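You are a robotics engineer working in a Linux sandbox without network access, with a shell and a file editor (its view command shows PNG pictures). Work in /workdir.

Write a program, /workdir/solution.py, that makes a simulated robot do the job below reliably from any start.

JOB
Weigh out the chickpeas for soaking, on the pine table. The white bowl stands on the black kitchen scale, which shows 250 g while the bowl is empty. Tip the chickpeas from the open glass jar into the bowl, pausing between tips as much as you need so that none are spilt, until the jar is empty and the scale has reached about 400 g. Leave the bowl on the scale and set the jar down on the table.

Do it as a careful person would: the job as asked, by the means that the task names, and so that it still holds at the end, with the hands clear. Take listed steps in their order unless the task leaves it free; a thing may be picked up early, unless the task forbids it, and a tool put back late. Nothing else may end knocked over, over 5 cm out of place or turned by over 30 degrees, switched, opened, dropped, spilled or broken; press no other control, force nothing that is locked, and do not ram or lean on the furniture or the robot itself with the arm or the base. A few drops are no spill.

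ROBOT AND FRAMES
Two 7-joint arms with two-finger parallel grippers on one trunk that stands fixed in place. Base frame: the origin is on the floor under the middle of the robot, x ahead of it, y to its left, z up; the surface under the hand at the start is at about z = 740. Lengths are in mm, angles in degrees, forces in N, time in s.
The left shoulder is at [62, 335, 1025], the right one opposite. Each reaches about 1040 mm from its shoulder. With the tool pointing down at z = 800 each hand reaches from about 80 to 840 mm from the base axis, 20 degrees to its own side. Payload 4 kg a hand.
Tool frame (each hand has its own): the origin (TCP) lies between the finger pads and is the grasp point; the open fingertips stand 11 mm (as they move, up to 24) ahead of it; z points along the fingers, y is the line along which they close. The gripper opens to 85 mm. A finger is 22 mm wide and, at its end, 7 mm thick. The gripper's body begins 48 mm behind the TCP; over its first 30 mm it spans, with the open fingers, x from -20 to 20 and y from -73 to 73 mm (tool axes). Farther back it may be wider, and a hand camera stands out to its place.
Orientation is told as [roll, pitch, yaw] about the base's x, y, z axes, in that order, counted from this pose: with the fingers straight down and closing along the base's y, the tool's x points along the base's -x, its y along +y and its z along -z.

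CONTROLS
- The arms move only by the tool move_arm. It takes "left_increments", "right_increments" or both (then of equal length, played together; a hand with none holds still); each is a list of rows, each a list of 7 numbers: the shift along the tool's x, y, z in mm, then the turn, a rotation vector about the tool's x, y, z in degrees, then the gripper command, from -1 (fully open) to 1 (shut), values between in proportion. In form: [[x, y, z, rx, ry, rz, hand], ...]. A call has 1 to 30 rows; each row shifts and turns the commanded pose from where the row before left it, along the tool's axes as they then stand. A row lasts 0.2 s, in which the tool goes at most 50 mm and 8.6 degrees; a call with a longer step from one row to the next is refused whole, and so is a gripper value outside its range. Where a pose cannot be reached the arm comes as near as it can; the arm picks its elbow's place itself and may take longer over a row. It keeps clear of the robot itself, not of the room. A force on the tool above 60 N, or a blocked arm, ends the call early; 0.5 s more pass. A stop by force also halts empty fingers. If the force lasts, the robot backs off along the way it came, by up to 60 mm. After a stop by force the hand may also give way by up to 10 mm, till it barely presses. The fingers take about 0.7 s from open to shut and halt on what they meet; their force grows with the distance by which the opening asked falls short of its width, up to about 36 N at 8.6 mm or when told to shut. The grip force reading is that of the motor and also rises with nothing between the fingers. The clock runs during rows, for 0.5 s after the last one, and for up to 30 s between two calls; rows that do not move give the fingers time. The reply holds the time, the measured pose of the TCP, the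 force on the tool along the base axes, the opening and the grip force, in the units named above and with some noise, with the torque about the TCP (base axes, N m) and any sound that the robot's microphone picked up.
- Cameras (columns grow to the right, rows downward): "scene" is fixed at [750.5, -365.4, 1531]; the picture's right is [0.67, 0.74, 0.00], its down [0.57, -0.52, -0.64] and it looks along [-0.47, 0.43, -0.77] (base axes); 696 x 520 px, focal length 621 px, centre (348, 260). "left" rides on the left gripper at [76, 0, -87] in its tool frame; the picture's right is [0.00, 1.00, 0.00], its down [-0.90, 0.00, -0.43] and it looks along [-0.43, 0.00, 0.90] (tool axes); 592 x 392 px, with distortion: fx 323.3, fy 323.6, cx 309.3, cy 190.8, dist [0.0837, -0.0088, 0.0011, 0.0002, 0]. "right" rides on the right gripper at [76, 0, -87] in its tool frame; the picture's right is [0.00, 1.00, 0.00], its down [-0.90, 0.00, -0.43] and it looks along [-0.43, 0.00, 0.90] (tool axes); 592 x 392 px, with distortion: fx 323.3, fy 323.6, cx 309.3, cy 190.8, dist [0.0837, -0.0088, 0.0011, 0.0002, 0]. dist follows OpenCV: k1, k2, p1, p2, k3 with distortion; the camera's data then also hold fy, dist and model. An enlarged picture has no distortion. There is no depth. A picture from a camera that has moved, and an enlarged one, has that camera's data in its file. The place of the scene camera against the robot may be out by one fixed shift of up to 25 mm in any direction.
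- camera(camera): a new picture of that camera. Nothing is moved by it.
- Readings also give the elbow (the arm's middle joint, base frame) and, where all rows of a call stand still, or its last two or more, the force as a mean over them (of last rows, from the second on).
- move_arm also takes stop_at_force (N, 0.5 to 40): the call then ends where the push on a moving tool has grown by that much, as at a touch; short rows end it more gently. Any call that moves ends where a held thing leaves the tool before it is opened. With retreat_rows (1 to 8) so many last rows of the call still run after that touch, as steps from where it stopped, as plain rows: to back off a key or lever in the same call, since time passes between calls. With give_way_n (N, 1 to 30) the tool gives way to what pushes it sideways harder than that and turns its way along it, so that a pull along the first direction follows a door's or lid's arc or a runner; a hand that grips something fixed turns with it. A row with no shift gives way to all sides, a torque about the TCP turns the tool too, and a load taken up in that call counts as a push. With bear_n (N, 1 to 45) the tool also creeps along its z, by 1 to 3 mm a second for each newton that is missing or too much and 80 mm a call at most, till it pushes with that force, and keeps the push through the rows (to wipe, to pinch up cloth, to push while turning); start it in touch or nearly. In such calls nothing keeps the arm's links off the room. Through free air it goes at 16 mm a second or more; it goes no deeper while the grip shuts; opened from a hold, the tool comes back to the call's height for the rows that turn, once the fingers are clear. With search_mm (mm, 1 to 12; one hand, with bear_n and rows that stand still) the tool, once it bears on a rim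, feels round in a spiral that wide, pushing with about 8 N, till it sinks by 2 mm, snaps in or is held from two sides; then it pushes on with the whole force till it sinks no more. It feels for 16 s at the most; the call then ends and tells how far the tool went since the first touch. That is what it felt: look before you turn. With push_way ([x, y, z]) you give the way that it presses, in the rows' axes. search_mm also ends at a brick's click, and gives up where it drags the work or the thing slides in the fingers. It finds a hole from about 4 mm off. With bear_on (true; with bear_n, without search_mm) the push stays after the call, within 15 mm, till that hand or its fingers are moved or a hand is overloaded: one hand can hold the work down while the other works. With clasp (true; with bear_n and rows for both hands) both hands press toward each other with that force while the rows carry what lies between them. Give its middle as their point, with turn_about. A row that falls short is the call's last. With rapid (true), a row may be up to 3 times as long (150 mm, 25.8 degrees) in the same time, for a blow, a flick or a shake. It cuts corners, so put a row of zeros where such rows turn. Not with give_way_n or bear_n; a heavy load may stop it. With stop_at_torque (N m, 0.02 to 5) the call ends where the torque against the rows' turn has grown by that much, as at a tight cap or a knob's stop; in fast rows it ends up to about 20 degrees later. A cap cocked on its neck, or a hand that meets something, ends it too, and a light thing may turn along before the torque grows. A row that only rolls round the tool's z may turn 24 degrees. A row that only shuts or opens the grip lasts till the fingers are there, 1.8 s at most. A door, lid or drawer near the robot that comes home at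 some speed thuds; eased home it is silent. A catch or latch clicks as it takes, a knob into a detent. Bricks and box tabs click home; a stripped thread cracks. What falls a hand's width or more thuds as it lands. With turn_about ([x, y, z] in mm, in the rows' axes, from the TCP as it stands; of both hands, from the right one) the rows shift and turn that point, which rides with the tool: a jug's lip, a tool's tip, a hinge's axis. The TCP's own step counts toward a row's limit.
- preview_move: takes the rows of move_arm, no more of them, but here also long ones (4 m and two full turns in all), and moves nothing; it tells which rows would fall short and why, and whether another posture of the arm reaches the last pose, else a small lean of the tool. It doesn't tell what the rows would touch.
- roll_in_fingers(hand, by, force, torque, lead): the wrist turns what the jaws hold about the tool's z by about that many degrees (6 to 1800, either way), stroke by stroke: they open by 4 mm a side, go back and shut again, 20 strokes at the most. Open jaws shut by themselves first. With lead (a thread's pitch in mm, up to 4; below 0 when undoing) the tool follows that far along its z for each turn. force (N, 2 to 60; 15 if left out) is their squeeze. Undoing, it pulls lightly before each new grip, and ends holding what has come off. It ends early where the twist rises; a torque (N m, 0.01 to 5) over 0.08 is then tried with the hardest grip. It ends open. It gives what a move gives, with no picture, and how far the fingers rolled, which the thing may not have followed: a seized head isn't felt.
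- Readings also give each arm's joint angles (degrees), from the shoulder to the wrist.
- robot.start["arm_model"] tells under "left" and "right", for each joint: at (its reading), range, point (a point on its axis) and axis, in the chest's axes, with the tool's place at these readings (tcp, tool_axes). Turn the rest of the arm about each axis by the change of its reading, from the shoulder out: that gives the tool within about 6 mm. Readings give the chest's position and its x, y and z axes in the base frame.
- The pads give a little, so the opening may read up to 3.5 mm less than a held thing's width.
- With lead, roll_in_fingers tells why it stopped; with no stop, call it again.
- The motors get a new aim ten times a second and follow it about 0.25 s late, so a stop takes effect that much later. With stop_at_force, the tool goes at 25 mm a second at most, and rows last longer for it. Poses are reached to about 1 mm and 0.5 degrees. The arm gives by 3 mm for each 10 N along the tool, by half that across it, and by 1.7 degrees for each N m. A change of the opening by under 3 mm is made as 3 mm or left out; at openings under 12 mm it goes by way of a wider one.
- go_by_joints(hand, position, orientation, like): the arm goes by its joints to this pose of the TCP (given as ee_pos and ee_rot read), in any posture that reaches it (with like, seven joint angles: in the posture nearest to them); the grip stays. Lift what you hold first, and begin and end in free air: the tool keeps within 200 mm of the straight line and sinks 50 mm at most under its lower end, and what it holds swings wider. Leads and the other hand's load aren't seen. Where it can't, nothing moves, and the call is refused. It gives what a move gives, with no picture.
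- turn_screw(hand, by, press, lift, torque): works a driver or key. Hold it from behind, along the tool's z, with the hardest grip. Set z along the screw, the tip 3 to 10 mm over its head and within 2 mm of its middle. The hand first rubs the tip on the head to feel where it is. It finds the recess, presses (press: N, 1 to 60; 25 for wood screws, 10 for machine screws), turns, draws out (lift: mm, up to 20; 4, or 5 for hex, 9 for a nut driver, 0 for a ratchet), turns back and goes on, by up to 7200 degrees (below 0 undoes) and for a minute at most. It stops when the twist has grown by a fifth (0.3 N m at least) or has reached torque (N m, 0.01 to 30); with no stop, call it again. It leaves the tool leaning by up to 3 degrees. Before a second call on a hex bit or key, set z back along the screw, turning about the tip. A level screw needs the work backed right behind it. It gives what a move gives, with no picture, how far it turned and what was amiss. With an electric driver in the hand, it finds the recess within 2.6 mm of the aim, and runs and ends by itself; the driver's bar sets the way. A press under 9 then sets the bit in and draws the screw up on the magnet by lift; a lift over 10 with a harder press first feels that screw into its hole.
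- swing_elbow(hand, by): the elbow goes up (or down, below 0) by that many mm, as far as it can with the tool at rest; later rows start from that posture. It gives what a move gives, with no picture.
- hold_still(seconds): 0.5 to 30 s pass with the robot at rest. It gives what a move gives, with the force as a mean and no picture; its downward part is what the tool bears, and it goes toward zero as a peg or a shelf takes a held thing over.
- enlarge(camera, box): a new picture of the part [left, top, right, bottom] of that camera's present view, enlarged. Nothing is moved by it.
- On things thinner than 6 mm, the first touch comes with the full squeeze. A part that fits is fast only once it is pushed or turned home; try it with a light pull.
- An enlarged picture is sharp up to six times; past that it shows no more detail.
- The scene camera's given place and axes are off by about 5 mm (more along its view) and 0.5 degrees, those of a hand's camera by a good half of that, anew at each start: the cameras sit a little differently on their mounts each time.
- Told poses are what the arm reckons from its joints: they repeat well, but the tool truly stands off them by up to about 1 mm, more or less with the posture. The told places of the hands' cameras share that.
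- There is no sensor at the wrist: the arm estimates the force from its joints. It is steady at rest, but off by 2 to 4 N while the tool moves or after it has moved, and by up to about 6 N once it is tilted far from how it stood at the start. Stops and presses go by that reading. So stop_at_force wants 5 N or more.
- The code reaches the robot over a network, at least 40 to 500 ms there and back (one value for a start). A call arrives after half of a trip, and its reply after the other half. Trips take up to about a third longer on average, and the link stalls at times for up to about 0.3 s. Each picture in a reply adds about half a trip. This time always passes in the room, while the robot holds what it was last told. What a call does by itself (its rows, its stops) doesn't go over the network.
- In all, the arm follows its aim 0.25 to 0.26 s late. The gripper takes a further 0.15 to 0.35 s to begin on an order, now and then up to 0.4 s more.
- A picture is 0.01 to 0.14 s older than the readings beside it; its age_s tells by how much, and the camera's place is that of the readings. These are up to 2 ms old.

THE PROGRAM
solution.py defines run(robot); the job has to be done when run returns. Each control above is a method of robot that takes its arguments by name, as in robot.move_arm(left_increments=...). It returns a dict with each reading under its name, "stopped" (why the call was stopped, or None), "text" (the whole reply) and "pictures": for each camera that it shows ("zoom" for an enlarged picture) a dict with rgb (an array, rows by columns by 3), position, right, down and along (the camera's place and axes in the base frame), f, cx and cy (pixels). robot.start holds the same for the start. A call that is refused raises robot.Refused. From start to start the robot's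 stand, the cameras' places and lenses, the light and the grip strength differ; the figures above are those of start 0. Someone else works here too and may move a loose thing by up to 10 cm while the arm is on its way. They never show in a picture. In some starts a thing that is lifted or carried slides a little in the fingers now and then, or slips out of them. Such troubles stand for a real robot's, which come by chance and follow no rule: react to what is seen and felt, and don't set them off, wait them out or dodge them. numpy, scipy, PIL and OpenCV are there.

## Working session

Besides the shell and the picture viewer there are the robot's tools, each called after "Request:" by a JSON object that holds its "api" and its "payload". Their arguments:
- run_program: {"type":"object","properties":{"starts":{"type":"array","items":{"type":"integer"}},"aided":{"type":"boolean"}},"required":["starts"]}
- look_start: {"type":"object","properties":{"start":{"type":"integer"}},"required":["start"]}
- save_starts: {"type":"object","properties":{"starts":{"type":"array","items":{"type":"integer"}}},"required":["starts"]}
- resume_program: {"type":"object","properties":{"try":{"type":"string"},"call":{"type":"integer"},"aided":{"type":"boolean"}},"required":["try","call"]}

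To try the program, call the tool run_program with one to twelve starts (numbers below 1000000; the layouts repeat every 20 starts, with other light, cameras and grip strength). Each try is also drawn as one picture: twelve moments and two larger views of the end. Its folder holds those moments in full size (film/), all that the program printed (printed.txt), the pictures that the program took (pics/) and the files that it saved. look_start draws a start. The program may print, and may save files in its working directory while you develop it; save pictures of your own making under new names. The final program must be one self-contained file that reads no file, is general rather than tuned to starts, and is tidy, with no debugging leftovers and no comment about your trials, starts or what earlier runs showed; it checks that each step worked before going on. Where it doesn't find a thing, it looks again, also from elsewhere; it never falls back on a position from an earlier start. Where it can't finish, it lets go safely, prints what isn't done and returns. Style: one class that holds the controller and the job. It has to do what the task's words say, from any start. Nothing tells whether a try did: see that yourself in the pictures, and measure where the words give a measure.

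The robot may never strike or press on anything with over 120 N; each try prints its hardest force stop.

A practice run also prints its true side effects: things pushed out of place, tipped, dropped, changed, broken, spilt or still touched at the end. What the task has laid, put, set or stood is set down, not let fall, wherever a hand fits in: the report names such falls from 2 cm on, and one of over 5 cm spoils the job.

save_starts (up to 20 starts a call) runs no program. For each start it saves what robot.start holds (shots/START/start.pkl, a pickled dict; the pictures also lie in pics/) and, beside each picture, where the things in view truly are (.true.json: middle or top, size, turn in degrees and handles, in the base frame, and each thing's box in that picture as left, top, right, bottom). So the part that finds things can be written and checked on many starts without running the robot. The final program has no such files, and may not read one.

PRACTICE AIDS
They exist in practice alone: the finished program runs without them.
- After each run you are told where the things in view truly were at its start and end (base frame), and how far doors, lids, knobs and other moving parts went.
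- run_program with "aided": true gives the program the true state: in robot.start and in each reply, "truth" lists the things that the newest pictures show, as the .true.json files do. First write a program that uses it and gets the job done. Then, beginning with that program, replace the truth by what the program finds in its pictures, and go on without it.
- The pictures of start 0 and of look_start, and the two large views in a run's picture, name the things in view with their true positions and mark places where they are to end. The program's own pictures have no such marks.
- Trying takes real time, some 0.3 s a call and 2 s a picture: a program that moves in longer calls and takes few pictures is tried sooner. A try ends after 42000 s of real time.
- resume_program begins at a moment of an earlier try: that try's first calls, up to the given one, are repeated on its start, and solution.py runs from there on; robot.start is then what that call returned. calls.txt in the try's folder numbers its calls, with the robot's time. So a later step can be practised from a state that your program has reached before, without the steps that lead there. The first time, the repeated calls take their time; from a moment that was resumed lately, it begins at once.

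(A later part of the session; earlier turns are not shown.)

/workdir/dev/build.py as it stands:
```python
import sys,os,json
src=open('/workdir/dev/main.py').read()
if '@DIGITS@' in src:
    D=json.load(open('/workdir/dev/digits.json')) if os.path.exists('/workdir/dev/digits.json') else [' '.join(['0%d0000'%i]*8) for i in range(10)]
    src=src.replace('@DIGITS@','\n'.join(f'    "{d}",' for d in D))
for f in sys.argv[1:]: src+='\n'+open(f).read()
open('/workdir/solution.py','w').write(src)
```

```bash
cd /workdir && python3 dev/build.py && wc solution.py && cat solution.py
```

```text
  700  4272 35573 solution.py
"""Tips the chickpeas from the glass jar into the bowl on the kitchen scale.

The left hand takes the jar from the side and pours; the right hand hovers above and watches.
The clear jar is found by the gold ring round its neck. Lengths are in mm and angles in degrees;
a pose is (position, axes) of a tool in the base frame.
"""
from itertools import cycle, product

import cv2
import numpy as np
from numpy.linalg import norm
from scipy.spatial.transform import Rotation

UP = np.array([0.0, 0.0, 1.0])
FINGERS_DOWN = np.diag([-1.0, 1.0, -1.0])
FINGERS_AHEAD = np.array([[0.0, 0.0, 1.0], [0.0, -1.0, 0.0], [1.0, 0.0, 0.0]])
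OPEN, SHUT = -1.0, 1.0

# The table's rough height, and the middle and size of the part of it that is searched.
TABLE_HEIGHT, SEARCH_MIDDLE, SEARCH_SIZE = 740.0, (575.0, 0.0), (700.0, 1100.0)

# Sizes of the things; heights count from the table.
JAR_OUTLINE = ((0, 40), (24, 40), (48, 40), (72, 40), (96, 40), (112, 33), (128, 31))  # height, radius
JAR_HEIGHT, LIP_RADIUS = JAR_OUTLINE[-1]
RING_HEIGHT, RING_RADIUS = 112.3, 31.35
RING_HALF_WIDTH, RING_HALF_HEIGHT = 2.2, 1.3
RING_SEEN = 0.36  # the least quality of a fit that counts as seeing the ring
RIM_HEIGHT, RIM_RADIUS = 65.0, 74.0
SCALE_HEIGHT, SCALE_HALF_SIZE = 18.0, (110.0, 85.0)
DISPLAY_SIZE, DISPLAY_TO_MIDDLE = (24.0, 60.0), 86.0
TARGET_GRAMS, GRAMS_TOLERANCE = 400, 10

# The display's digits, 0 to 9, as 8 rows of 6 cells that hold from 0 to 9 parts of ink.
DIGITS = (
    "114531 158683 185076 293067 293066 384075 058682 004520",
    "112421 148941 143930 002830 102830 201830 135964 034444",
    "114531 178694 142176 000493 004840 248300 188664 144443",
    "114531 178694 142185 003672 002683 141067 187585 014530",
    "111351 102892 116782 137382 283282 498998 100282 000141",
    "135553 177553 175111 188983 043177 031057 177584 014530",
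    "013541 148684 285011 197882 296176 384067 148584 003530",
    "155554 266687 211283 111761 103920 306700 118500 004200",
    "014541 178585 285076 048682 167375 393057 177485 014540",
    "014531 178683 294076 185177 149887 311166 167682 014520",
)

# The hand as boxes (x, y and z range in the tool frame), and the edges of the finger at +y that its
# camera sees: both ends, a point on the finger's side, and a weight; y counts from the pad's face.
HAND_BOXES = (((-14, 14), (-57, 57), (-30, 13)), ((-20, 20), (-73, 73), (-85, -25)),
              ((-53, -30), (-20, 20), (-120, -80)), ((40, 97), (-13, 13), (-118, -80)),
              ((35, 78), (-47, 47), (-172, -135)))
WRIST_RADIUS = 45.0
FINGER_EDGES = (((11, 1, 11), (11, 6.5, 11), (11, 4, 0), 5), ((9, 0, 11), (-6, 0, 11), (0, 0, 0), 10),
                ((-11, 0, 4), (-11, 0, -20), (0, 0, -8), 14), ((11, 8, 9), (11, 8, 3), (11, 0, 6), 4))

# The left arm: its shoulder from the chest, and how near its wrist may come to that.
SHOULDER, TOOL_LENGTH, LEAST_FOLD = (62.0, 335.0, 0.0), 310.0, 300.0
SIDE_POSTURE = [72, 52, -10, 100, -78, -85, 28]  # joint angles with the elbow up and the fingers ahead
SIDE_LIMITS = (395.0, -165.0, 0.0)  # nearer or farther right, that posture would meet the right arm

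# The right hand's post, from the table under the bowl, and the other places that it looks from.
POST = (-70.0, -290.0, 410.0)
LOOKOUTS = ((-50, -80, 40), (80, -40, 40), (0, 0, 0))

# The grip; the stops on the way to it are given as (back, up).
GRIP_HEIGHT, GRIP_PITCH, GRIP_SHORT = 61.0, 8.0, 1.0
MOST_OUT, MOST_SLIDE, MOST_LEAN = 8.0, 17.0, 10.0  # a jar that has shifted more is gripped anew
GRIP_HEADINGS = (0, 12, -12, 24, -24, 36, 48)
ABOVE, OVERLOOK, BEHIND, CLOSE = (130, 200), (120, 70), (90, 10), (40, 0)

# The pour.
POUR_HEADINGS = (100, 108, 116, 124, 132, 140, 90, 80)
UPRIGHT_HEADING = 88.0  # from this the pour swings to its own heading as the jar tilts
POUR_SPIN = 20.0  # the hand's turn round the jar's axis; it keeps the hand's camera off the bowl
LIP_PLACE = ((0, 50, 80, 100, 140), (-112, -54, -34, -22, -16))  # tilt, lip from the bowl's middle
FIRST_TIP, LAST_TIP, TIP_STEP = 100, 156, 4
SPREAD_RADIUS = 28.0
CLEARANCE = 10.0
APPROACHES, ROUNDS = 6, 6


class ChickpeaPourer:
    """Controller and job. A step that fails its check raises RuntimeError."""

    def __init__(self, robot):
        self.robot = robot
        self.state = robot.start
        self.grip = {"left": OPEN, "right": OPEN}
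        self.camera_error = {"left": np.zeros(3), "right": np.zeros(3)}
        self.camera_trust = {"left": 0.38, "right": 0.38}
        self.table = TABLE_HEIGHT
        self.jar = None  # middle of the ring where the jar stands, or last stood
        self.held = None  # middle of the held jar's ring from the TCP, in the jar's axes
        self.lean = 0.0  # how far the held jar has swung between the pads
        self.bowl = None  # middle of the rim
        self.display = None  # middle of the display, and the heading from it toward the bowl
        self.grip_heading, self.pour_heading = GRIP_HEADINGS[0], POUR_HEADINGS[0]
        self.tipped = FIRST_TIP  # the steepest tilt so far
        self.grams = None  # the scale's last reading
        self.post = self.pose("right")
        self.shoulder = robot.start["chest position"] + np.array(robot.start["chest axes"]).T @ SHOULDER
        self.hand_points = np.vstack(
            [self.lattice([np.linspace(a, b, int((b - a) / 12) + 2) for a, b in box]) for box in HAND_BOXES]
            + [self.circle(WRIST_RADIUS, 24) - back * UP for back in range(85, 320, 15)])
        self.jar_points = np.vstack([self.circle(r, 32) + (h - RING_HEIGHT) * UP for h, r in JAR_OUTLINE])

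    # ---- Geometry ----

    @staticmethod
    def turn(axis, angle):
        return Rotation.from_rotvec(np.radians(angle) * np.asarray(axis, float)).as_matrix()

    @staticmethod
    def circle(radius, count=64):
        angles = np.linspace(0, 2 * np.pi, count, endpoint=False)
        return radius * np.stack([np.cos(angles), np.sin(angles), np.zeros(count)], -1)

    @staticmethod
    def lattice(ticks):
        return np.stack(np.meshgrid(*ticks, indexing="ij"), -1).reshape(-1, len(ticks))

    def side_axes(self, heading):
        """Tool axes for a grip from the side, with the camera on top."""
        return self.turn(UP, heading) @ self.turn((0, 1, 0), GRIP_PITCH) @ FINGERS_AHEAD

    def jar_axes(self, tool_axes, lean=0.0):
        """Axes of a held jar: ahead, left and toward its mouth."""
        return tool_axes @ self.side_axes(0).T @ self.turn((0, 1, 0), lean)

    def grip_pose(self, back=0.0, up=0.0):
        """A pose on the way to the jar; the hand swings left only near it, to keep off the right arm."""
        heading = np.interp(back, (CLOSE[0], ABOVE[0]), (self.grip_heading, min(self.grip_heading, 0)))
        offset = np.array([-GRIP_SHORT - back, 0.0, GRIP_HEIGHT - RING_HEIGHT + up])
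        return self.jar + self.turn(UP, heading) @ offset, self.side_axes(heading)

    def standing_pose(self):
        """The pose that stands the held jar on the place where it was taken."""
        axes = self.side_axes(self.grip_heading)
        foot = self.jar_axes(axes, self.lean) @ (self.held - RING_HEIGHT * UP)
        return self.jar - RING_HEIGHT * UP - foot, axes

    def lift_needed(self, pose):
        """How far a pose of the left hand has to rise to keep clear of table, scale and bowl."""
        position, axes = pose
        points = position + self.hand_points @ axes.T
        if self.held is not None:
            jar = position + (self.held + self.jar_points) @ self.jar_axes(axes, self.lean).T
            points = np.vstack([points, jar])
        off_bowl = norm((points - self.bowl)[:, :2], axis=1) - RIM_RADIUS
        if self.display is None:
            off_scale = off_bowl - SCALE_HALF_SIZE[1]
        else:
            middle, heading = self.display
            local = (points - middle) @ self.turn(UP, heading) - [DISPLAY_TO_MIDDLE, 0, 0]
            off_scale = (np.abs(local[:, :2]) - SCALE_HALF_SIZE).max(1)
        floor = np.zeros(len(points))
        for height, off in ((RIM_HEIGHT, off_bowl), (SCALE_HEIGHT, off_scale)):
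            floor = np.maximum(floor, height - 4 * np.maximum(off - CLEARANCE / 2, 0))
        return (self.table + floor + CLEARANCE - points[:, 2]).max()

    def lowest(self, pose):
        return pose[0] + self.lift_needed(pose) * UP, pose[1]

    def pour_pose(self, tilt, shift=np.zeros(3)):
        """The lowest pose that holds the jar at this tilt, with its lip shifted from its usual place."""
        heading = np.interp(tilt, (0, FIRST_TIP), (UPRIGHT_HEADING, self.pour_heading))
        toward, across, _ = self.turn(UP, heading).T
        tipped = self.turn(across, tilt)
        axes = tipped @ self.side_axes(heading - 90 + POUR_SPIN)
        lip = self.bowl + np.interp(tilt, *LIP_PLACE) * toward + shift
        ring = lip - tipped @ (LIP_RADIUS * toward + (JAR_HEIGHT - RING_HEIGHT) * UP)
        return self.lowest((ring - self.jar_axes(axes, self.lean) @ self.held, axes))

    # ---- Motion ----

    def pose(self, hand="left"):
        turned = Rotation.from_euler("xyz", self.state[hand + "_ee_rot"], degrees=True).as_matrix()
        return np.array(self.state[hand + "_ee_pos"], float), turned @ FINGERS_DOWN

    @staticmethod
    def difference(start, end):
        """Shift and turn from one pose to another, in the axes of the first."""
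        turn = Rotation.from_matrix(start[1].T @ end[1]).as_rotvec()
        return start[1].T @ (end[0] - start[0]), np.degrees(turn)

    def between(self, start, end, step, turn_step):
        """Evenly spaced poses after start, up to end."""
        shift, turn = self.difference(start, end)
        count = int(max(norm(shift) / step, norm(turn) / turn_step)) + 1
        return [(start[0] + part * (end[0] - start[0]), start[1] @ self.turn(turn, part))
                for part in np.arange(1, count + 1) / count]

    def rows(self, hand, path):
        steps = zip([self.pose(hand)] + path, path)
        return [np.concatenate([*self.difference(*step), [self.grip[hand]]]).tolist() for step in steps]

    def reachable(self, path):
        return "fall short" not in self.robot.preview_move(left_increments=self.rows("left", path))["text"]

    def move(self, poses, hand="left", step=25.0, turn_step=5.0, rest=2, touch=None):
        """Moves through poses and rests. With touch (N), tells whether a touch ended the move."""
        path = []
        for start, end in zip([self.pose(hand)] + poses, poses):
            path += self.between(start, end, step, turn_step)
        path += [poses[-1]] * rest
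        options = {"stop_at_force": touch} if touch else {}
        for first in range(0, len(path), 30):
            part = path[first:first + 30]
            self.state = self.robot.move_arm(**{hand + "_increments": self.rows(hand, part)}, **options)
            if self.state["stopped"] and touch:
                return True
            if self.state["stopped"]:
                raise RuntimeError(f"the {hand} arm was stopped ({self.state['stopped']})")
            shift, turn = self.difference(self.pose(hand), part[-1])
            if norm(shift) > 10 or norm(turn) > 5:
                raise RuntimeError(f"the {hand} arm fell short of its aim")
        return False

    def set_grip(self, command):
        self.grip["left"] = command
        self.move([self.pose()], rest=5)

    def tilt(self):
        return np.degrees(np.arccos(np.clip(self.jar_axes(self.pose()[1])[2, 2], -1, 1)))

    def carry(self, end):
        """Takes the jar to a pose, close over whatever lies on the way."""
        self.move([self.lowest(pose) for pose in self.between(self.pose(), end, 12, 3)], step=14)

    def tip_to(self, tilt, pace=3.0):
        """Tilts the jar on, or back, along the way that keeps its lip low over the bowl."""
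        tilts = np.linspace(self.tilt(), tilt, int(abs(tilt - self.tilt()) / pace) + 2)[1:]
        self.move([self.pour_pose(angle) for angle in tilts], step=15)

    def draw_back(self, distance):
        position, axes = self.pose()
        way = axes[:, 2] * [1, 1, 0]
        self.move([(position - distance * way / norm(way), axes)], step=12)

    def rise(self):
        """Lifts the empty left hand clear, and takes it to its place above and behind the jar."""
        (position, axes), above = self.pose(), self.grip_pose(*ABOVE)
        self.move([(position + min(OVERLOOK[1], above[0][2] - position[2]) * UP, axes), above])

    # ---- Pictures ----

    def view(self, camera, picture=None):
        """A picture (a new one if none is given), with the known error of its camera's place taken out."""
        view = dict(picture or self.robot.camera(camera=camera)["pictures"][camera], camera=camera)
        view["position"] = np.array(view["position"], float)
        if camera in self.camera_error:
            view["position"] += self.pose(camera)[1] @ self.camera_error[camera]
        return view

    @staticmethod
    def halved(view):
        """A picture at half its size, for things that are close to the camera."""
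        rgb = cv2.resize(view["rgb"], None, fx=0.5, fy=0.5, interpolation=cv2.INTER_AREA)
        return dict(view, rgb=rgb, **{name: view[name] / 2 for name in ("f", "fy", "cx", "cy") if name in view})

    @staticmethod
    def project(view, points):
        offset = points - view["position"]
        depth = np.maximum(offset @ view["along"], 1.0)
        x, y = offset @ view["right"] / depth, offset @ view["down"] / depth
        if "dist" in view:
            k1, k2, p1, p2, _ = view["dist"]
            r2 = np.minimum(x * x + y * y, 3.0)
            gain = 1 + k1 * r2 + k2 * r2 * r2
            x, y = (x * gain + 2 * p1 * x * y + p2 * (r2 + 2 * x * x),
                    y * gain + p1 * (r2 + 2 * y * y) + 2 * p2 * x * y)
        return np.stack([x * view["f"] + view["cx"], y * view.get("fy", view["f"]) + view["cy"]], -1) - 0.5

    @staticmethod
    def sample(image, pixels):
        return cv2.remap(image, pixels.astype(np.float32), None, cv2.INTER_LINEAR, borderMode=cv2.BORDER_REPLICATE)

    def flatten(self, view, middle, heading, size, cell):
        """A level rectangle of the room as if seen from straight above, and the place of each pixel."""
        ticks = [np.arange((side - cell) / 2, -side / 2, -cell) for side in size]
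        points = middle + self.lattice(ticks) @ self.turn(UP, heading).T[:2]
        points = points.reshape(len(ticks[0]), -1, 3)
        return self.sample(view["rgb"], self.project(view, points)), points

    def curves(self, view, points):
        """Pixels of closed curves, their unit normals in the picture, and pixels per mm there."""
        pixels = self.project(view, points)
        tangent = np.roll(pixels, -1, -2) - np.roll(pixels, 1, -2)
        normal = tangent[..., ::-1] * [-1, 1] / (norm(tangent, axis=-1, keepdims=True) + 1e-9)
        depth = np.maximum((points - view["position"]) @ view["along"], 1.0)
        return pixels, normal, view["f"] / depth[..., None]
< truncated lines 294-396 >
...ew):
        """The middle of the bowl's rim anywhere in a picture, or None; white has more blue than pine or black."""
        blue = self.smooth(view["rgb"])[..., 2].copy()

        def fit(middle):
            def score(shifts):
                pixels, normal, _ = self.curves(view, middle + shifts[:, None] + self.circle(RIM_RADIUS))
                step = self.sample(blue, pixels - 1.5 * normal) - self.sample(blue, pixels + 1.5 * normal)
                return np.tanh(step / 40).mean(-1)
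            shift, quality = self.best_shift(score, (6, 6, 0), 1.5, rounds=3)
            return middle + shift, quality

        rim, quality = max(map(fit, self.round_things(view, RIM_HEIGHT, RIM_RADIUS)), key=lambda found: found[1])
        return rim if quality > 0.5 else None

    def see_display(self, view, near, size, cell):
        """The display, a light rectangle within black, as (middle, heading toward the bowl), or None."""
        height = self.table + SCALE_HEIGHT
        image, points = self.flatten(view, np.array([*near[:2], height]), 0, (size, size), cell)
        found, least = None, 9.0
        for level in range(35, 150, 8):
            light = (image[..., 1] > level).astype(np.uint8)
            for contour in cv2.findContours(light, cv2.RETR_LIST, cv2.CHAIN_APPROX_SIMPLE)[-2]:
                box = cv2.minAreaRect(points[contour[:, 0, 1], contour[:, 0, 0], :2].astype(np.float32))
                filled = cv2.contourArea(contour) * cell ** 2 / np.prod(DISPLAY_SIZE)
                misfit = np.abs(np.sort(box[1]) + cell - DISPLAY_SIZE).sum() + 20 * abs(1 - filled)
                if misfit < least:
                    middle = np.array([*box[0], height])
                    short_side = min(np.diff(cv2.boxPoints(box)[:3], axis=0), key=norm)
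                    ahead = short_side * np.sign(short_side @ (self.bowl - middle)[:2])
                    found, least = (middle, np.degrees(np.arctan2(ahead[1], ahead[0]))), misfit
        return found

    def digit_cells(self, view, middle, heading):
        """The ink in the display's three digit places, each as 8 by 6 cells."""
        cells = []
        for left in (21.0, 9.9, -1.2):
            place = middle + self.turn(UP, heading) @ [2.2, left, 0]
            grey = self.flatten(view, place, heading, (16.0, 12.0), 0.25)[0][..., 1].astype(np.float32)
            dark, light = np.percentile(grey, (5, 80))
            ink = np.clip((light - grey) / max(light - dark, 1), 0, 1)
            cells.append(cv2.resize(ink, (6, 8), interpolation=cv2.INTER_AREA).ravel())
        return cells

    def see_grams(self, view):
        """The grams that the scale shows, read in an enlarged picture, or None."""
        display = self.see_display(view, self.bowl, 360, 1.0)
        if display is None:
            return None
        corners = self.project(view, display[0] + self.circle(48))
        limit = view["rgb"].shape[1::-1]
        box = np.clip([corners.min(0), corners.max(0)], 0, limit).astype(int).ravel().tolist()
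        zoom = self.view(view["camera"], self.robot.enlarge(camera=view["camera"], box=box)["pictures"]["zoom"])
        display = self.see_display(zoom, display[0], 80, 0.4)
        if display is None:
            return None
        self.display = display
        shapes = [[int(ink) for ink in digit.replace(" ", "")] for digit in DIGITS]
        likeness = np.corrcoef(self.digit_cells(zoom, *display), shapes)[:3, 3:]
        return int(likeness.argmax(1) @ [100, 10, 1]) if likeness.max(1).min() > 0.85 else None

    def views(self):
        """Pictures from both hands, then from other places of the right hand, at last from the scene camera."""
        yield self.view("right")
        yield self.view("left")
        for shift in LOOKOUTS:
            self.attempt(self.move, [(self.post[0] + shift, self.post[1])], "right")
            yield self.view("right")
        yield self.view("scene")

    def search(self, see):
        return next((found for found in map(see, self.views()) if found is not None), None)

    def find(self, see, name):
        found = self.search(see)
        if found is None:
            raise RuntimeError(f"the {name} was not found")
        return found

    def read_scale(self):
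        self.grams = self.search(self.see_grams)
        print("The scale can't be read." if self.grams is None else f"The scale shows {self.grams} g.")

    def jar_looks_empty(self, view):
        """Seen from the side, chickpeas are blots on the jar's floor, darker than the table round it."""
        image, points = self.flatten(view, self.jar - (RING_HEIGHT - 8) * UP, 0, (150, 150), 1.0)
        red = cv2.morphologyEx(image[..., 0], cv2.MORPH_CLOSE, np.ones((4, 4), np.uint8))
        off = norm((points - self.jar)[..., :2], axis=-1)
        table = red[(off > 45) & (off < 75) & (red >= red.max() / 2)]
        return table.size > 0 and np.mean(red[off < 32] < 0.74 * np.median(table)) < 0.05

    def check_hold(self):
        """Makes sure that the jar is still between the fingers, and notes how far it has slid."""
        if not 72 < self.state["left_finger_gap"] < 83:
            self.held = None
            raise RuntimeError("the jar is not between the fingers")
        view, (position, axes) = self.halved(self.view("left")), self.pose()

        def fit(lean, span):
            jar_axes = self.jar_axes(axes, lean)
            ring = position + jar_axes @ self.held
            ring, quality = self.fit_ring(view, ring, jar_axes, span, (1.5, 1.5, 1), doubt=0.012)
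            return quality, (ring - position) @ jar_axes, lean

        fits = [fit(self.lean + swing, (12, 1.5, 25)) for swing in np.linspace(-6, 6, 9)]
        quality, held, lean = max(fits, key=lambda found: found[0])
        if quality > max(RING_SEEN, fit(self.lean, (0, 0, 0))[0] + 0.04):
            self.held, self.lean = held, lean

    def check_firm_hold(self):
        self.check_hold()
        out, _, slide = self.held - (RING_HEIGHT - GRIP_HEIGHT) * UP
        if out > MOST_OUT or abs(slide) > MOST_SLIDE or abs(self.lean) > MOST_LEAN:
            raise RuntimeError("the jar has shifted too far in the fingers")

    # ---- The job ----

    def get_ready(self):
        """Finds the things, posts the right hand above them and brings the left one behind the jar."""
        for hand in ("left", "right"):
            self.calibrate(hand, self.robot.start["pictures"][hand])
        self.bowl = self.find(self.see_bowl, "bowl")
        self.post = self.bowl - RIM_HEIGHT * UP + POST, self.turn((1, 0, 0), 12) @ FINGERS_DOWN
        self.move([self.post], "right", step=40)
        self.calibrate("right", self.robot.camera(camera="right")["pictures"]["right"])
        self.bowl = self.find(self.see_bowl, "bowl")
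        self.jar = self.find(self.see_jar, "jar")
        self.read_scale()
        position, axes = self.grip_pose(*ABOVE)
        position = np.maximum(position, SIDE_LIMITS)
        angles = Rotation.from_matrix(axes @ FINGERS_DOWN.T).as_euler("xyz", degrees=True)
        self.state = self.robot.go_by_joints(hand="left", position=position.tolist(), orientation=angles.tolist(),
                                             like=SIDE_POSTURE)
        if norm(self.pose()[0] - position) > 20:
            raise RuntimeError("the left hand did not get behind the jar")

    def plan_grip(self):
        """Picks a heading for the grip at which the hand passes scale and bowl, within the arm's reach."""
        for tightness, self.grip_heading in product((0, 12, 24), GRIP_HEADINGS):
            path = [self.grip_pose(*stop) for stop in (ABOVE, OVERLOOK, BEHIND, CLOSE, (0, 0))]
            if max(map(self.lift_needed, path)) <= tightness and self.reachable(path):
                return
        self.grip_heading = GRIP_HEADINGS[0]
        raise RuntimeError("the hand has no free way to the jar")

    def sight_jar(self, view, span, step):
        """Refines the standing jar's place from the left hand's picture; tells whether it is still there."""
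        ring, quality = self.fit_ring(view, self.jar, self.jar_axes(self.pose()[1]), span, step)
        if quality > RING_SEEN:
            self.jar = ring
        return quality > RING_SEEN

    def approach(self):
        """Brings the open fingers round the jar, looking at each stop. Tells whether they got there."""
        self.jar = seen_at = self.find(self.see_jar, "jar")
        self.plan_grip()

        def moved():
            ring = self.see_jar(self.view("right"))
            return ring is not None and norm((ring - seen_at)[:2]) > 10

        self.move([self.grip_pose(*ABOVE), self.grip_pose(*OVERLOOK)])
        picture = self.robot.camera(camera="left")["pictures"]["left"]
        self.calibrate("left", picture)
        if not self.sight_jar(self.view("left", picture), (20, 14, 14), (2, 2, 1)) or moved():
            return False
        self.table = self.jar[2] - RING_HEIGHT
        self.move([self.grip_pose(*BEHIND)])
        if moved():
            return False
        self.move([self.grip_pose(*CLOSE)], step=15)
        if self.sight_jar(self.view("left"), (4, 4, 3), 1):
            touched = self.move([self.grip_pose()], step=5, touch=12)
            if not touched and self.sight_jar(self.view("left"), (4, 4, 3), 1):
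                return True
        self.draw_back(CLOSE[0])
        return False

    def pick_up(self):
        for _ in range(APPROACHES):
            if self.approach():
                break
            self.rise()
        else:
            raise RuntimeError("the fingers could not be brought round the jar")
        self.set_grip(SHUT)
        position, axes = self.pose()
        self.held, self.lean = (self.jar - position) @ self.jar_axes(axes), 0.0
        self.check_hold()
        self.move([self.lowest(self.pose())], step=5)
        self.check_hold()

    def plan_pour(self, last_tip):
        """Picks a heading for the pour at which the arm reaches all of it without folding tight."""
        self.display = self.see_display(self.view("right"), self.bowl, 360, 1.0)
        for self.pour_heading in POUR_HEADINGS:
            path = [self.pour_pose(tilt) for tilt in np.linspace(0, last_tip, 12)]
            path += [self.pour_pose(last_tip, shift) for shift in self.circle(SPREAD_RADIUS, 8)]
            fold = min(norm(position - TOOL_LENGTH * axes[:, 2] - self.shoulder) for position, axes in path)
            if fold > LEAST_FOLD and self.reachable(path):
                return
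        raise RuntimeError("the bowl is out of the arm's reach")

    def pour(self, last_tip):
        """Empties the jar in small tips, each spread round the bowl's middle and followed by a pause."""
        self.bowl = self.find(self.see_bowl, "bowl")
        self.plan_pour(last_tip)
        self.carry(self.pour_pose(0))
        for tilt in (40, 75, FIRST_TIP):
            self.check_firm_hold()
            bowl = self.see_bowl(self.view("right"))
            if bowl is not None and norm(bowl - self.bowl) > 8:
                self.bowl = bowl
                self.plan_pour(last_tip)
                self.carry(self.pour_pose(self.tilt()))
            self.tip_to(tilt)
        first_tip = max(FIRST_TIP, self.tipped - 3 * TIP_STEP)
        if first_tip > FIRST_TIP:
            self.check_firm_hold()
            self.tip_to(first_tip, pace=1.0)
        circuit = cycle(self.circle(SPREAD_RADIUS, 20))
        for start in range(first_tip, last_tip, TIP_STEP):
            self.check_firm_hold()
            tilts = np.linspace(start, start + TIP_STEP, 16)
            self.move([self.pour_pose(tilt, shift) for tilt, shift in zip(tilts, circuit)], step=15, rest=4)
            self.tipped = max(self.tipped, start + TIP_STEP)

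    def put_back(self):
        """Rights the jar and lowers it onto the place where it was taken."""
        for tilt in (FIRST_TIP, 50, 0):
            if self.tilt() > tilt + 4:
                self.check_hold()
                self.tip_to(tilt)
        self.check_hold()
        self.carry(self.standing_pose())
        self.check_hold()
        position, axes = self.pose()
        position[2] = self.standing_pose()[0][2] - 8
        self.move([(position, axes)], step=2, rest=0, touch=6)
        if self.lift_needed(self.pose()) < CLEARANCE - 3:
            raise RuntimeError("the jar has not reached the table")
        self.held = None

    def let_go(self):
        """Sets the jar down if it is held, opens the hand and draws it back."""
        for _ in range(3):
            if self.held is not None:
                self.attempt(self.put_back)
        if self.held is not None:
            raise RuntimeError("the jar could not be set down and is still held")
        if self.grip["left"] == SHUT:
            self.set_grip(OPEN)
            self.draw_back(CLOSE[0])

    def empty_jar(self):
        """Pours, with a new grip each round, until the jar is seen to be empty or gives no more."""
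        last_tip = LAST_TIP
        for _ in range(ROUNDS):
            before = self.grams
            poured = self.attempt(self.pick_up) and self.attempt(self.pour, last_tip)
            self.let_go()
            looks_empty = self.jar_looks_empty(self.view("left"))
            self.read_scale()
            self.rise()
            if self.grams is None:
                emptied = poured and looks_empty
            else:
                emptied = (looks_empty and self.grams >= TARGET_GRAMS) or (poured and self.grams == before)
            if emptied:
                return
            if poured:
                last_tip = LAST_TIP + 2 * TIP_STEP
        raise RuntimeError("the jar is not yet empty")

    def check_weight(self):
        grams = self.grams or self.find(self.see_grams, "scale's reading")
        if abs(grams - TARGET_GRAMS) > GRAMS_TOLERANCE:
            raise RuntimeError(f"the scale shows {grams} g")

    def check_jar_stands(self):
        self.find(self.see_jar, "standing jar")

    def attempt(self, step, *arguments):
        """Runs a step and tells whether it worked."""
        try:
            step(*arguments)
        except (RuntimeError, self.robot.Refused) as trouble:
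            print(f"Broken off: {trouble}.")
            return False
        return True

    def run(self):
        steps = {"get ready to take the jar": self.get_ready,
                 "empty the jar into the bowl": self.empty_jar,
                 "see that the jar stands on the table": self.check_jar_stands,
                 f"see that the scale shows about {TARGET_GRAMS} g": self.check_weight}
        for done, step in enumerate(steps.values()):
            if not self.attempt(step):
                if self.grip["left"] == SHUT and self.attempt(self.let_go):
                    self.attempt(self.rise)
                print(f"Not done: {'; '.join(list(steps)[done:])}.")
                return
        print("Done: the chickpeas are weighed out and the empty jar stands on the table.")


def run(robot):
    ChickpeaPourer(robot).run()
```

Request:
{"api": "run_program", "payload": {"starts": [32,33,34,35,36,37,38,39,40,41,42,43]}}

```text
start 32: the program ran to its end; ended at 168 s after 81 calls; force stops 0; side effects: none; picture: runs/020_start32/film.png
truly, at the start (base frame, mm): chickpea jar middle [530.0, -160.0, 804.0], turned -90.0 degrees; bowl middle [548.0, 50.0, 781.0], turned -90.0 degrees; kitchen scale tare button middle [444.0, -5.0, 759.0], slid to -0.0 (shut 0.0, open 2.0); kitchen scale middle [530.0, 50.0, 749.0], turned -90.0 degrees
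truly, at the end (base frame, mm): chickpea jar middle [530.0, -160.0, 804.0], turned -90.0 degrees; bowl middle [548.0, 50.0, 781.0], turned -90.0 degrees; kitchen scale tare button middle [444.0, -5.0, 759.0], slid to -0.0 (shut 0.0, open 2.0); kitchen scale middle [530.0, 50.0, 749.0], turned -90.0 degrees
truly, parts that move: kitchen scale tare button slides from 0 (shut) to 2 (open) mm: -0 at the start, -0 to -0 on the way, -0 at the end
The scale shows 250 g.
The scale shows 400 g.
Done: the chickpeas are weighed out and the empty jar stands on the table.

start 33: the program ran to its end; ended at 166 s after 81 calls; force stops 0; side effects: none; picture: runs/020_start33/film.png
truly, at the start (base frame, mm): chickpea jar middle [530.0, -60.0, 804.0], turned -90.0 degrees; bowl middle [548.0, 150.0, 781.0], turned -90.0 degrees; kitchen scale tare button middle [444.0, 95.0, 759.0], slid to -0.0 (shut 0.0, open 2.0); kitchen scale middle [530.0, 150.0, 749.0], turned -90.0 degrees
truly, at the end (base frame, mm): chickpea jar middle [530.0, -60.0, 804.0], turned -76.0 degrees; bowl middle [548.0, 150.0, 781.0], turned -90.0 degrees; kitchen scale tare button middle [444.0, 95.0, 759.0], slid to -0.0 (shut 0.0, open 2.0); kitchen scale middle [530.0, 150.0, 749.0], turned -90.0 degrees
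truly, parts that move: kitchen scale tare button slides from 0 (shut) to 2 (open) mm: -0 at the start, -0 to -0 on the way, -0 at the end
The scale shows 250 g.
The scale shows 400 g.
Done: the chickpeas are weighed out and the empty jar stands on the table.

start 34: the program ran to its end; ended at 247 s after 134 calls; force stops 0; side effects: none; picture: runs/020_start34/film.png
truly, at the start (base frame, mm): chickpea jar middle [530.0, -110.0, 804.0], turned -90.0 degrees; bowl middle [548.0, 100.0, 781.0], turned -90.0 degrees; kitchen scale tare button middle [444.0, 45.0, 759.0], slid to -0.0 (shut 0.0, open 2.0); kitchen scale middle [530.0, 100.0, 749.0], turned -90.0 degrees
truly, at the end (base frame, mm): chickpea jar middle [547.0, -110.0, 804.0], turned -75.0 degrees; bowl middle [548.0, 100.0, 781.0], turned -90.0 degrees; kitchen scale tare button middle [444.0, 45.0, 759.0], slid to -0.0 (shut 0.0, open 2.0); kitchen scale middle [530.0, 100.0, 749.0], turned -90.0 degrees
truly, parts that move: kitchen scale tare button slides from 0 (shut) to 2 (open) mm: -0 at the start, -0 to -0 on the way, -0 at the end
The scale shows 250 g.
Broken off: the jar has shifted too far in the fingers.
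The scale shows 381 g.
The scale shows 400 g.
Done: the chickpeas are weighed out and the empty jar stands on the table.

start 35: the program ran to its end; ended at 198 s after 120 calls; force stops 0; side effects: none; picture: runs/020_start35/film.png
truly, at the start (base frame, mm): chickpea jar middle [530.0, -110.0, 804.0], turned -90.0 degrees; bowl middle [548.0, 100.0, 781.0], turned -90.0 degrees; kitchen scale tare button middle [444.0, 45.0, 759.0], slid to -0.0 (shut 0.0, open 2.0); kitchen scale middle [530.0, 100.0, 749.0], turned -90.0 degrees
truly, at the end (base frame, mm): chickpea jar middle [524.0, -105.0, 804.0], turned -75.0 degrees; bowl middle [548.0, 100.0, 781.0], turned -90.0 degrees; kitchen scale tare button middle [444.0, 45.0, 759.0], slid to -0.0 (shut 0.0, open 2.0); kitchen scale middle [530.0, 100.0, 749.0], turned -90.0 degrees
truly, parts that move: kitchen scale tare button slides from 0 (shut) to 2 (open) mm: -0 at the start, -0 to -0 on the way, -0 at the end
The scale shows 250 g.
Broken off: the jar has shifted too far in the fingers.
Broken off: the jar has not reached the table.
The scale shows 250 g.
The scale shows 400 g.
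Done: the chickpeas are weighed out and the empty jar stands on the table.

start 36: the program ran to its end; ended at 144 s after 81 calls; force stops 0; side effects: none; picture: runs/020_start36/film.png
truly, at the start (base frame, mm): chickpea jar middle [530.0, -110.0, 804.0], turned -90.0 degrees; bowl middle [548.0, 100.0, 781.0], turned -90.0 degrees; kitchen scale tare button middle [444.0, 45.0, 759.0], slid to -0.0 (shut 0.0, open 2.0); kitchen scale middle [530.0, 100.0, 749.0], turned -90.0 degrees
truly, at the end (base frame, mm): chickpea jar middle [533.0, -110.0, 804.0], turned -105.0 degrees; bowl middle [548.0, 100.0, 781.0], turned -90.0 degrees; kitchen scale tare button middle [444.0, 45.0, 759.0], slid to -0.0 (shut 0.0, open 2.0); kitchen scale middle [530.0, 100.0, 749.0], turned -90.0 degrees
truly, parts that move: kitchen scale tare button slides from 0 (shut) to 2 (open) mm: -0 at the start, -0 to -0 on the way, -0 at the end
The scale shows 250 g.
The scale shows 400 g.
Done: the chickpeas are weighed out and the empty jar stands on the table.

start 37: the program ran to its end; ended at 144 s after 81 calls; force stops 0; side effects: none; picture: runs/020_start37/film.png
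truly, at the start (base frame, mm): chickpea jar middle [530.0, -110.0, 804.0], turned -90.0 degrees; bowl middle [548.0, 100.0, 781.0], turned -90.0 degrees; kitchen scale tare button middle [444.0, 45.0, 759.0], slid to -0.0 (shut 0.0, open 2.0); kitchen scale middle [530.0, 100.0, 749.0], turned -90.0 degrees
truly, at the end (base frame, mm): chickpea jar middle [531.0, -111.0, 804.0], turned -90.0 degrees; bowl middle [548.0, 100.0, 781.0], turned -90.0 degrees; kitchen scale tare button middle [444.0, 45.0, 759.0], slid to -0.0 (shut 0.0, open 2.0); kitchen scale middle [530.0, 100.0, 749.0], turned -90.0 degrees
truly, parts that move: kitchen scale tare button slides from 0 (shut) to 2 (open) mm: -0 at the start, -0 to -0 on the way, -0 at the end
The scale shows 250 g.
The scale shows 400 g.
Done: the chickpeas are weighed out and the empty jar stands on the table.

start 38: the program ran to its end; ended at 151 s after 81 calls; force stops 0; side effects: none; picture: runs/020_start38/film.png
truly, at the start (base frame, mm): chickpea jar middle [530.0, -110.0, 804.0], turned -90.0 degrees; bowl middle [548.0, 100.0, 781.0], turned -90.0 degrees; kitchen scale tare button middle [444.0, 45.0, 759.0], slid to -0.0 (shut 0.0, open 2.0); kitchen scale middle [530.0, 100.0, 749.0], turned -90.0 degrees
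truly, at the end (base frame, mm): chickpea jar middle [532.0, -110.0, 804.0], turned -75.0 degrees; bowl middle [548.0, 100.0, 781.0], turned -90.0 degrees; kitchen scale tare button middle [444.0, 45.0, 759.0], slid to -0.0 (shut 0.0, open 2.0); kitchen scale middle [530.0, 100.0, 749.0], turned -90.0 degrees
truly, parts that move: kitchen scale tare button slides from 0 (shut) to 2 (open) mm: -0 at the start, -0 to -0 on the way, -0 at the end
The scale shows 250 g.
The scale shows 400 g.
Done: the chickpeas are weighed out and the empty jar stands on the table.

start 39: the program ran to its end; ended at 150 s after 81 calls; force stops 0; side effects: none; picture: runs/020_start39/film.png
truly, at the start (base frame, mm): chickpea jar middle [530.0, -110.0, 804.0], turned -90.0 degrees; bowl middle [548.0, 100.0, 781.0], turned -90.0 degrees; kitchen scale tare button middle [444.0, 45.0, 759.0], slid to -0.0 (shut 0.0, open 2.0); kitchen scale middle [530.0, 100.0, 749.0], turned -90.0 degrees
truly, at the end (base frame, mm): chickpea jar middle [530.0, -110.0, 804.0], turned -91.0 degrees; bowl middle [548.0, 100.0, 781.0], turned -90.0 degrees; kitchen scale tare button middle [444.0, 45.0, 759.0], slid to -0.0 (shut 0.0, open 2.0); kitchen scale middle [530.0, 100.0, 749.0], turned -90.0 degrees
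truly, parts that move: kitchen scale tare button slides from 0 (shut) to 2 (open) mm: -0 at the start, -0 to -0 on the way, -0 at the end
The scale shows 250 g.
The scale shows 400 g.
Done: the chickpeas are weighed out and the empty jar stands on the table.

start 40: the program ran to its end; ended at 143 s after 81 calls; force stops 0; side effects: none; picture: runs/020_start40/film.png
truly, at the start (base frame, mm): chickpea jar middle [530.0, -160.0, 804.0], turned -90.0 degrees; bowl middle [548.0, 50.0, 781.0], turned -90.0 degrees; kitchen scale tare button middle [444.0, -5.0, 759.0], slid to -0.0 (shut 0.0, open 2.0); kitchen scale middle [530.0, 50.0, 749.0], turned -90.0 degrees
truly, at the end (base frame, mm): chickpea jar middle [528.0, -161.0, 804.0], turned -105.0 degrees; bowl middle [548.0, 50.0, 781.0], turned -90.0 degrees; kitchen scale tare button middle [444.0, -5.0, 759.0], slid to -0.0 (shut 0.0, open 2.0); kitchen scale middle [530.0, 50.0, 749.0], turned -90.0 degrees
truly, parts that move: kitchen scale tare button slides from 0 (shut) to 2 (open) mm: -0 at the start, -0 to -0 on the way, -0 at the end
The scale shows 250 g.
The scale shows 400 g.
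Done: the chickpeas are weighed out and the empty jar stands on the table.

start 41: the program ran to its end; ended at 153 s after 81 calls; force stops 0; side effects: none; picture: runs/020_start41/film.png
truly, at the start (base frame, mm): chickpea jar middle [530.0, -60.0, 804.0], turned -90.0 degrees; bowl middle [548.0, 150.0, 781.0], turned -90.0 degrees; kitchen scale tare button middle [444.0, 95.0, 759.0], slid to -0.0 (shut 0.0, open 2.0); kitchen scale middle [530.0, 150.0, 749.0], turned -90.0 degrees
truly, at the end (base frame, mm): chickpea jar middle [529.0, -60.0, 804.0], turned -91.0 degrees; bowl middle [548.0, 150.0, 781.0], turned -90.0 degrees; kitchen scale tare button middle [444.0, 95.0, 759.0], slid to -0.0 (shut 0.0, open 2.0); kitchen scale middle [530.0, 150.0, 749.0], turned -90.0 degrees
truly, parts that move: kitchen scale tare button slides from 0 (shut) to 2 (open) mm: -0 at the start, -0 to -0 on the way, -0 at the end
The scale shows 250 g.
The scale shows 400 g.
Done: the chickpeas are weighed out and the empty jar stands on the table.

start 42: the program ran to its end; ended at 142 s after 81 calls; force stops 0; side effects: none; picture: runs/020_start42/film.png
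truly, at the start (base frame, mm): chickpea jar middle [530.0, -110.0, 804.0], turned -90.0 degrees; bowl middle [548.0, 100.0, 781.0], turned -90.0 degrees; kitchen scale tare button middle [444.0, 45.0, 759.0], slid to -0.0 (shut 0.0, open 2.0); kitchen scale middle [530.0, 100.0, 749.0], turned -90.0 degrees
truly, at the end (base frame, mm): chickpea jar middle [530.0, -111.0, 804.0], turned -89.0 degrees; bowl middle [548.0, 100.0, 781.0], turned -90.0 degrees; kitchen scale tare button middle [444.0, 45.0, 759.0], slid to -0.0 (shut 0.0, open 2.0); kitchen scale middle [530.0, 100.0, 749.0], turned -90.0 degrees
truly, parts that move: kitchen scale tare button slides from 0 (shut) to 2 (open) mm: -0 at the start, -0 to -0 on the way, -0 at the end
The scale shows 250 g.
The scale shows 400 g.
Done: the chickpeas are weighed out and the empty jar stands on the table.

start 43: the program ran to its end; ended at 155 s after 81 calls; force stops 0; side effects: none; picture: runs/020_start43/film.png
truly, at the start (base frame, mm): chickpea jar middle [530.0, -160.0, 804.0], turned -90.0 degrees; bowl middle [548.0, 50.0, 781.0], turned -90.0 degrees; kitchen scale tare button middle [444.0, -5.0, 759.0], slid to -0.0 (shut 0.0, open 2.0)
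truly, at the end (base frame, mm): chickpea jar middle [529.0, -161.0, 804.0], turned -104.0 degrees; bowl middle [548.0, 50.0, 781.0], turned -90.0 degrees; kitchen scale tare button middle [444.0, -5.0, 759.0], slid to -0.0 (shut 0.0, open 2.0); kitchen scale middle [530.0, 50.0, 749.0], turned -90.0 degrees
truly, parts that move: kitchen scale tare button slides from 0 (shut) to 2 (open) mm: -0 at the start, -0 to -0 on the way, -0 at the end
The scale shows 250 g.
The scale shows 400 g.
Done: the chickpeas are weighed out and the empty jar stands on the table.
```

View /workdir/runs/020_start35/film.png

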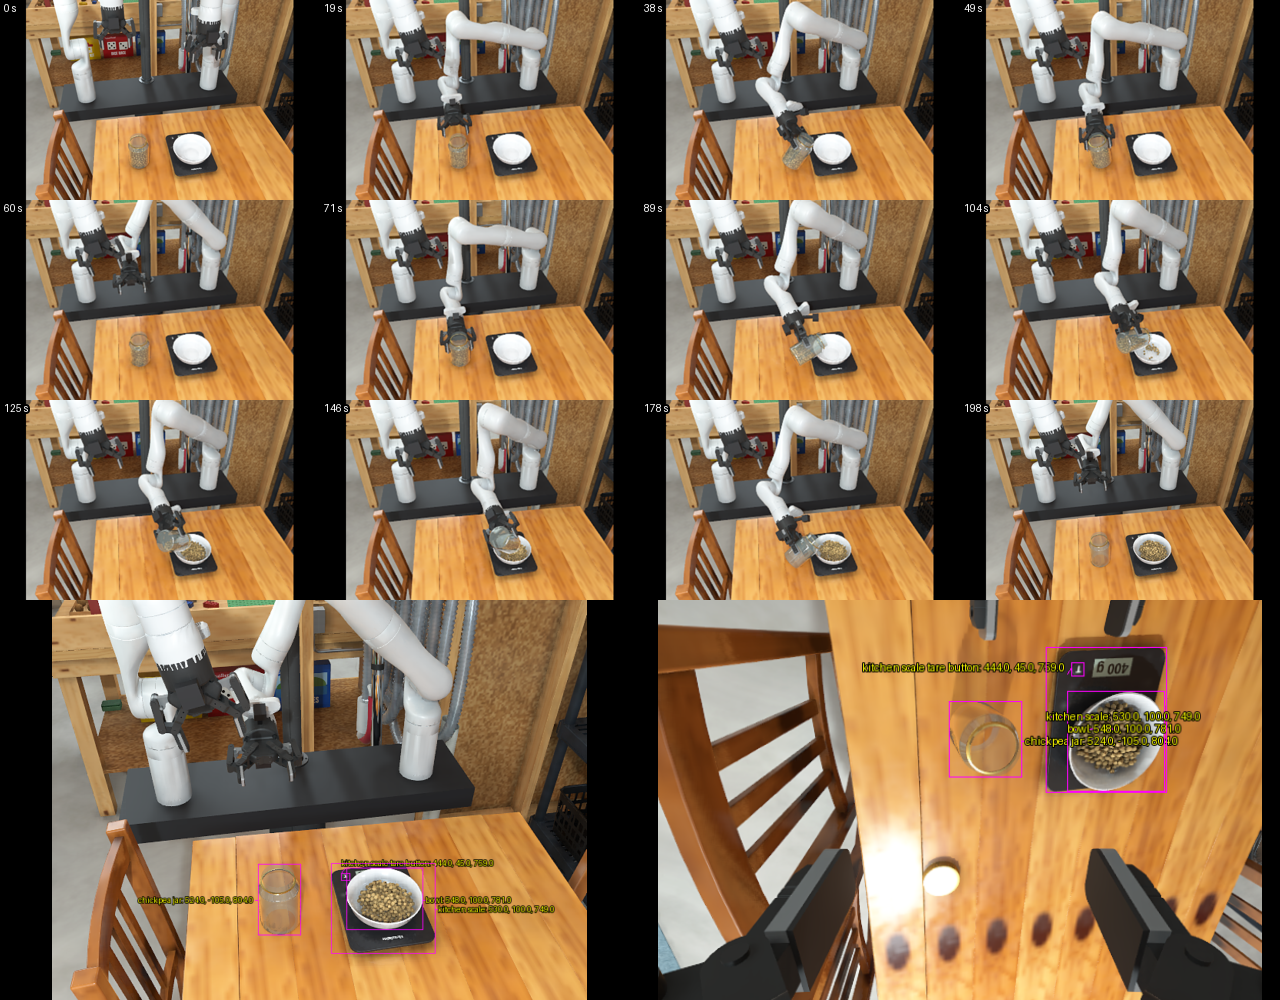

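```bash
cd /workdir && ls runs/020_start35 runs/020_start35/pics | head -120 && cat runs/020_start35/calls.txt | cut -c1-200 | head -80
```

```text
runs/020_start35:
calls.txt
film
film.png
pics
printed.txt
solution.py

runs/020_start35/pics:
000_left.json
000_left.png
000_right.json
000_right.png
000_scene.json
000_scene.png
001_right.json
001_right.png
003_right.json
003_right.png
004_right.json
004_right.png
005_right.json
005_right.png
006_right.json
006_right.png
007_zoom.json
007_zoom.png
010_right.json
010_right.png
013_left.json
013_left.png
014_right.json
014_right.png
017_right.json
017_right.png
019_left.json
019_left.png
022_left.json
022_left.png
024_left.json
024_left.png
026_left.json
026_left.png
027_right.json
027_right.png
029_right.json
029_right.png
032_left.json
032_left.png
033_right.json
033_right.png
036_left.json
036_left.png
037_left.json
037_left.png
040_left.json
040_left.png
042_left.json
042_left.png
045_left.json
045_left.png
047_left.json
047_left.png
052_left.json
052_left.png
053_right.json
053_right.png
054_zoom.json
054_zoom.png
057_right.json
057_right.png
060_left.json
060_left.png
061_right.json
061_right.png
064_right.json
064_right.png
066_left.json
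066_left.png
069_left.json
069_left.png
071_left.json
071_left.png
073_left.json
073_left.png
074_right.json
074_right.png
076_right.json
076_right.png
079_left.json
079_left.png
080_right.json
080_right.png
083_left.json
083_left.png
084_right.json
084_right.png
086_left.json
086_left.png
087_right.json
087_right.png
090_left.json
090_left.png
093_left.json
093_left.png
096_left.json
096_left.png
098_left.json
098_left.png
101_left.json
101_left.png
103_left.json
103_left.png
106_left.json
106_left.png
108_left.json
108_left.png
111_left.json
111_left.png
113_left.json
1 0.2 s camera
2 2.2 s move_arm
3 2.4 s camera
4 2.6 s camera
5 2.9 s camera
6 3.3 s camera
7 3.6 s enlarge
8 13.6 s go_by_joints
9 13.7 s camera
10 14.1 s preview_move
11 16.5 s move_arm
12 16.7 s camera
13 17.1 s camera
14 19.0 s move_arm
15 19.2 s camera
16 21.3 s move_arm
17 21.4 s camera
18 24.1 s move_arm
19 24.3 s camera
20 26.6 s move_arm
21 26.7 s camera
22 28.9 s move_arm
23 29.0 s camera
24 29.7 s camera
25 30.0 s camera
26 30.2 s preview_move
27 33.0 s move_arm
28 33.1 s camera
29 33.8 s camera
30 37.8 s move_arm
31 37.9 s camera
32 38.5 s camera
33 42.9 s move_arm
34 43.0 s camera
35 46.0 s move_arm
36 46.1 s camera
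37 48.5 s move_arm
38 48.7 s camera
39 50.4 s move_arm
40 50.5 s camera
41 53.0 s move_arm
42 55.1 s move_arm
43 56.9 s move_arm
44 57.1 s camera
45 57.3 s camera
46 57.5 s enlarge
47 60.4 s move_arm
48 60.5 s camera
49 60.9 s preview_move
50 63.3 s move_arm
51 63.5 s camera
52 63.9 s camera
53 65.8 s move_arm
54 66.0 s camera
55 68.1 s move_arm
56 68.2 s camera
57 70.9 s move_arm
58 71.1 s camera
59 73.4 s move_arm
60 73.6 s camera
61 75.7 s move_arm
62 75.9 s camera
63 76.5 s camera
64 76.9 s camera
65 77.1 s preview_move
66 79.3 s move_arm
67 79.4 s camera
68 80.0 s camera
69 84.1 s move_arm
70 84.2 s camera
71 84.8 s camera
72 88.4 s move_arm
73 88.6 s camera
74 89.2 s camera
75 92.2 s move_arm
76 92.3 s camera
77 98.3 s move_arm
78 98.4 s camera
79 103.8 s move_arm
80 103.9 s camera
```

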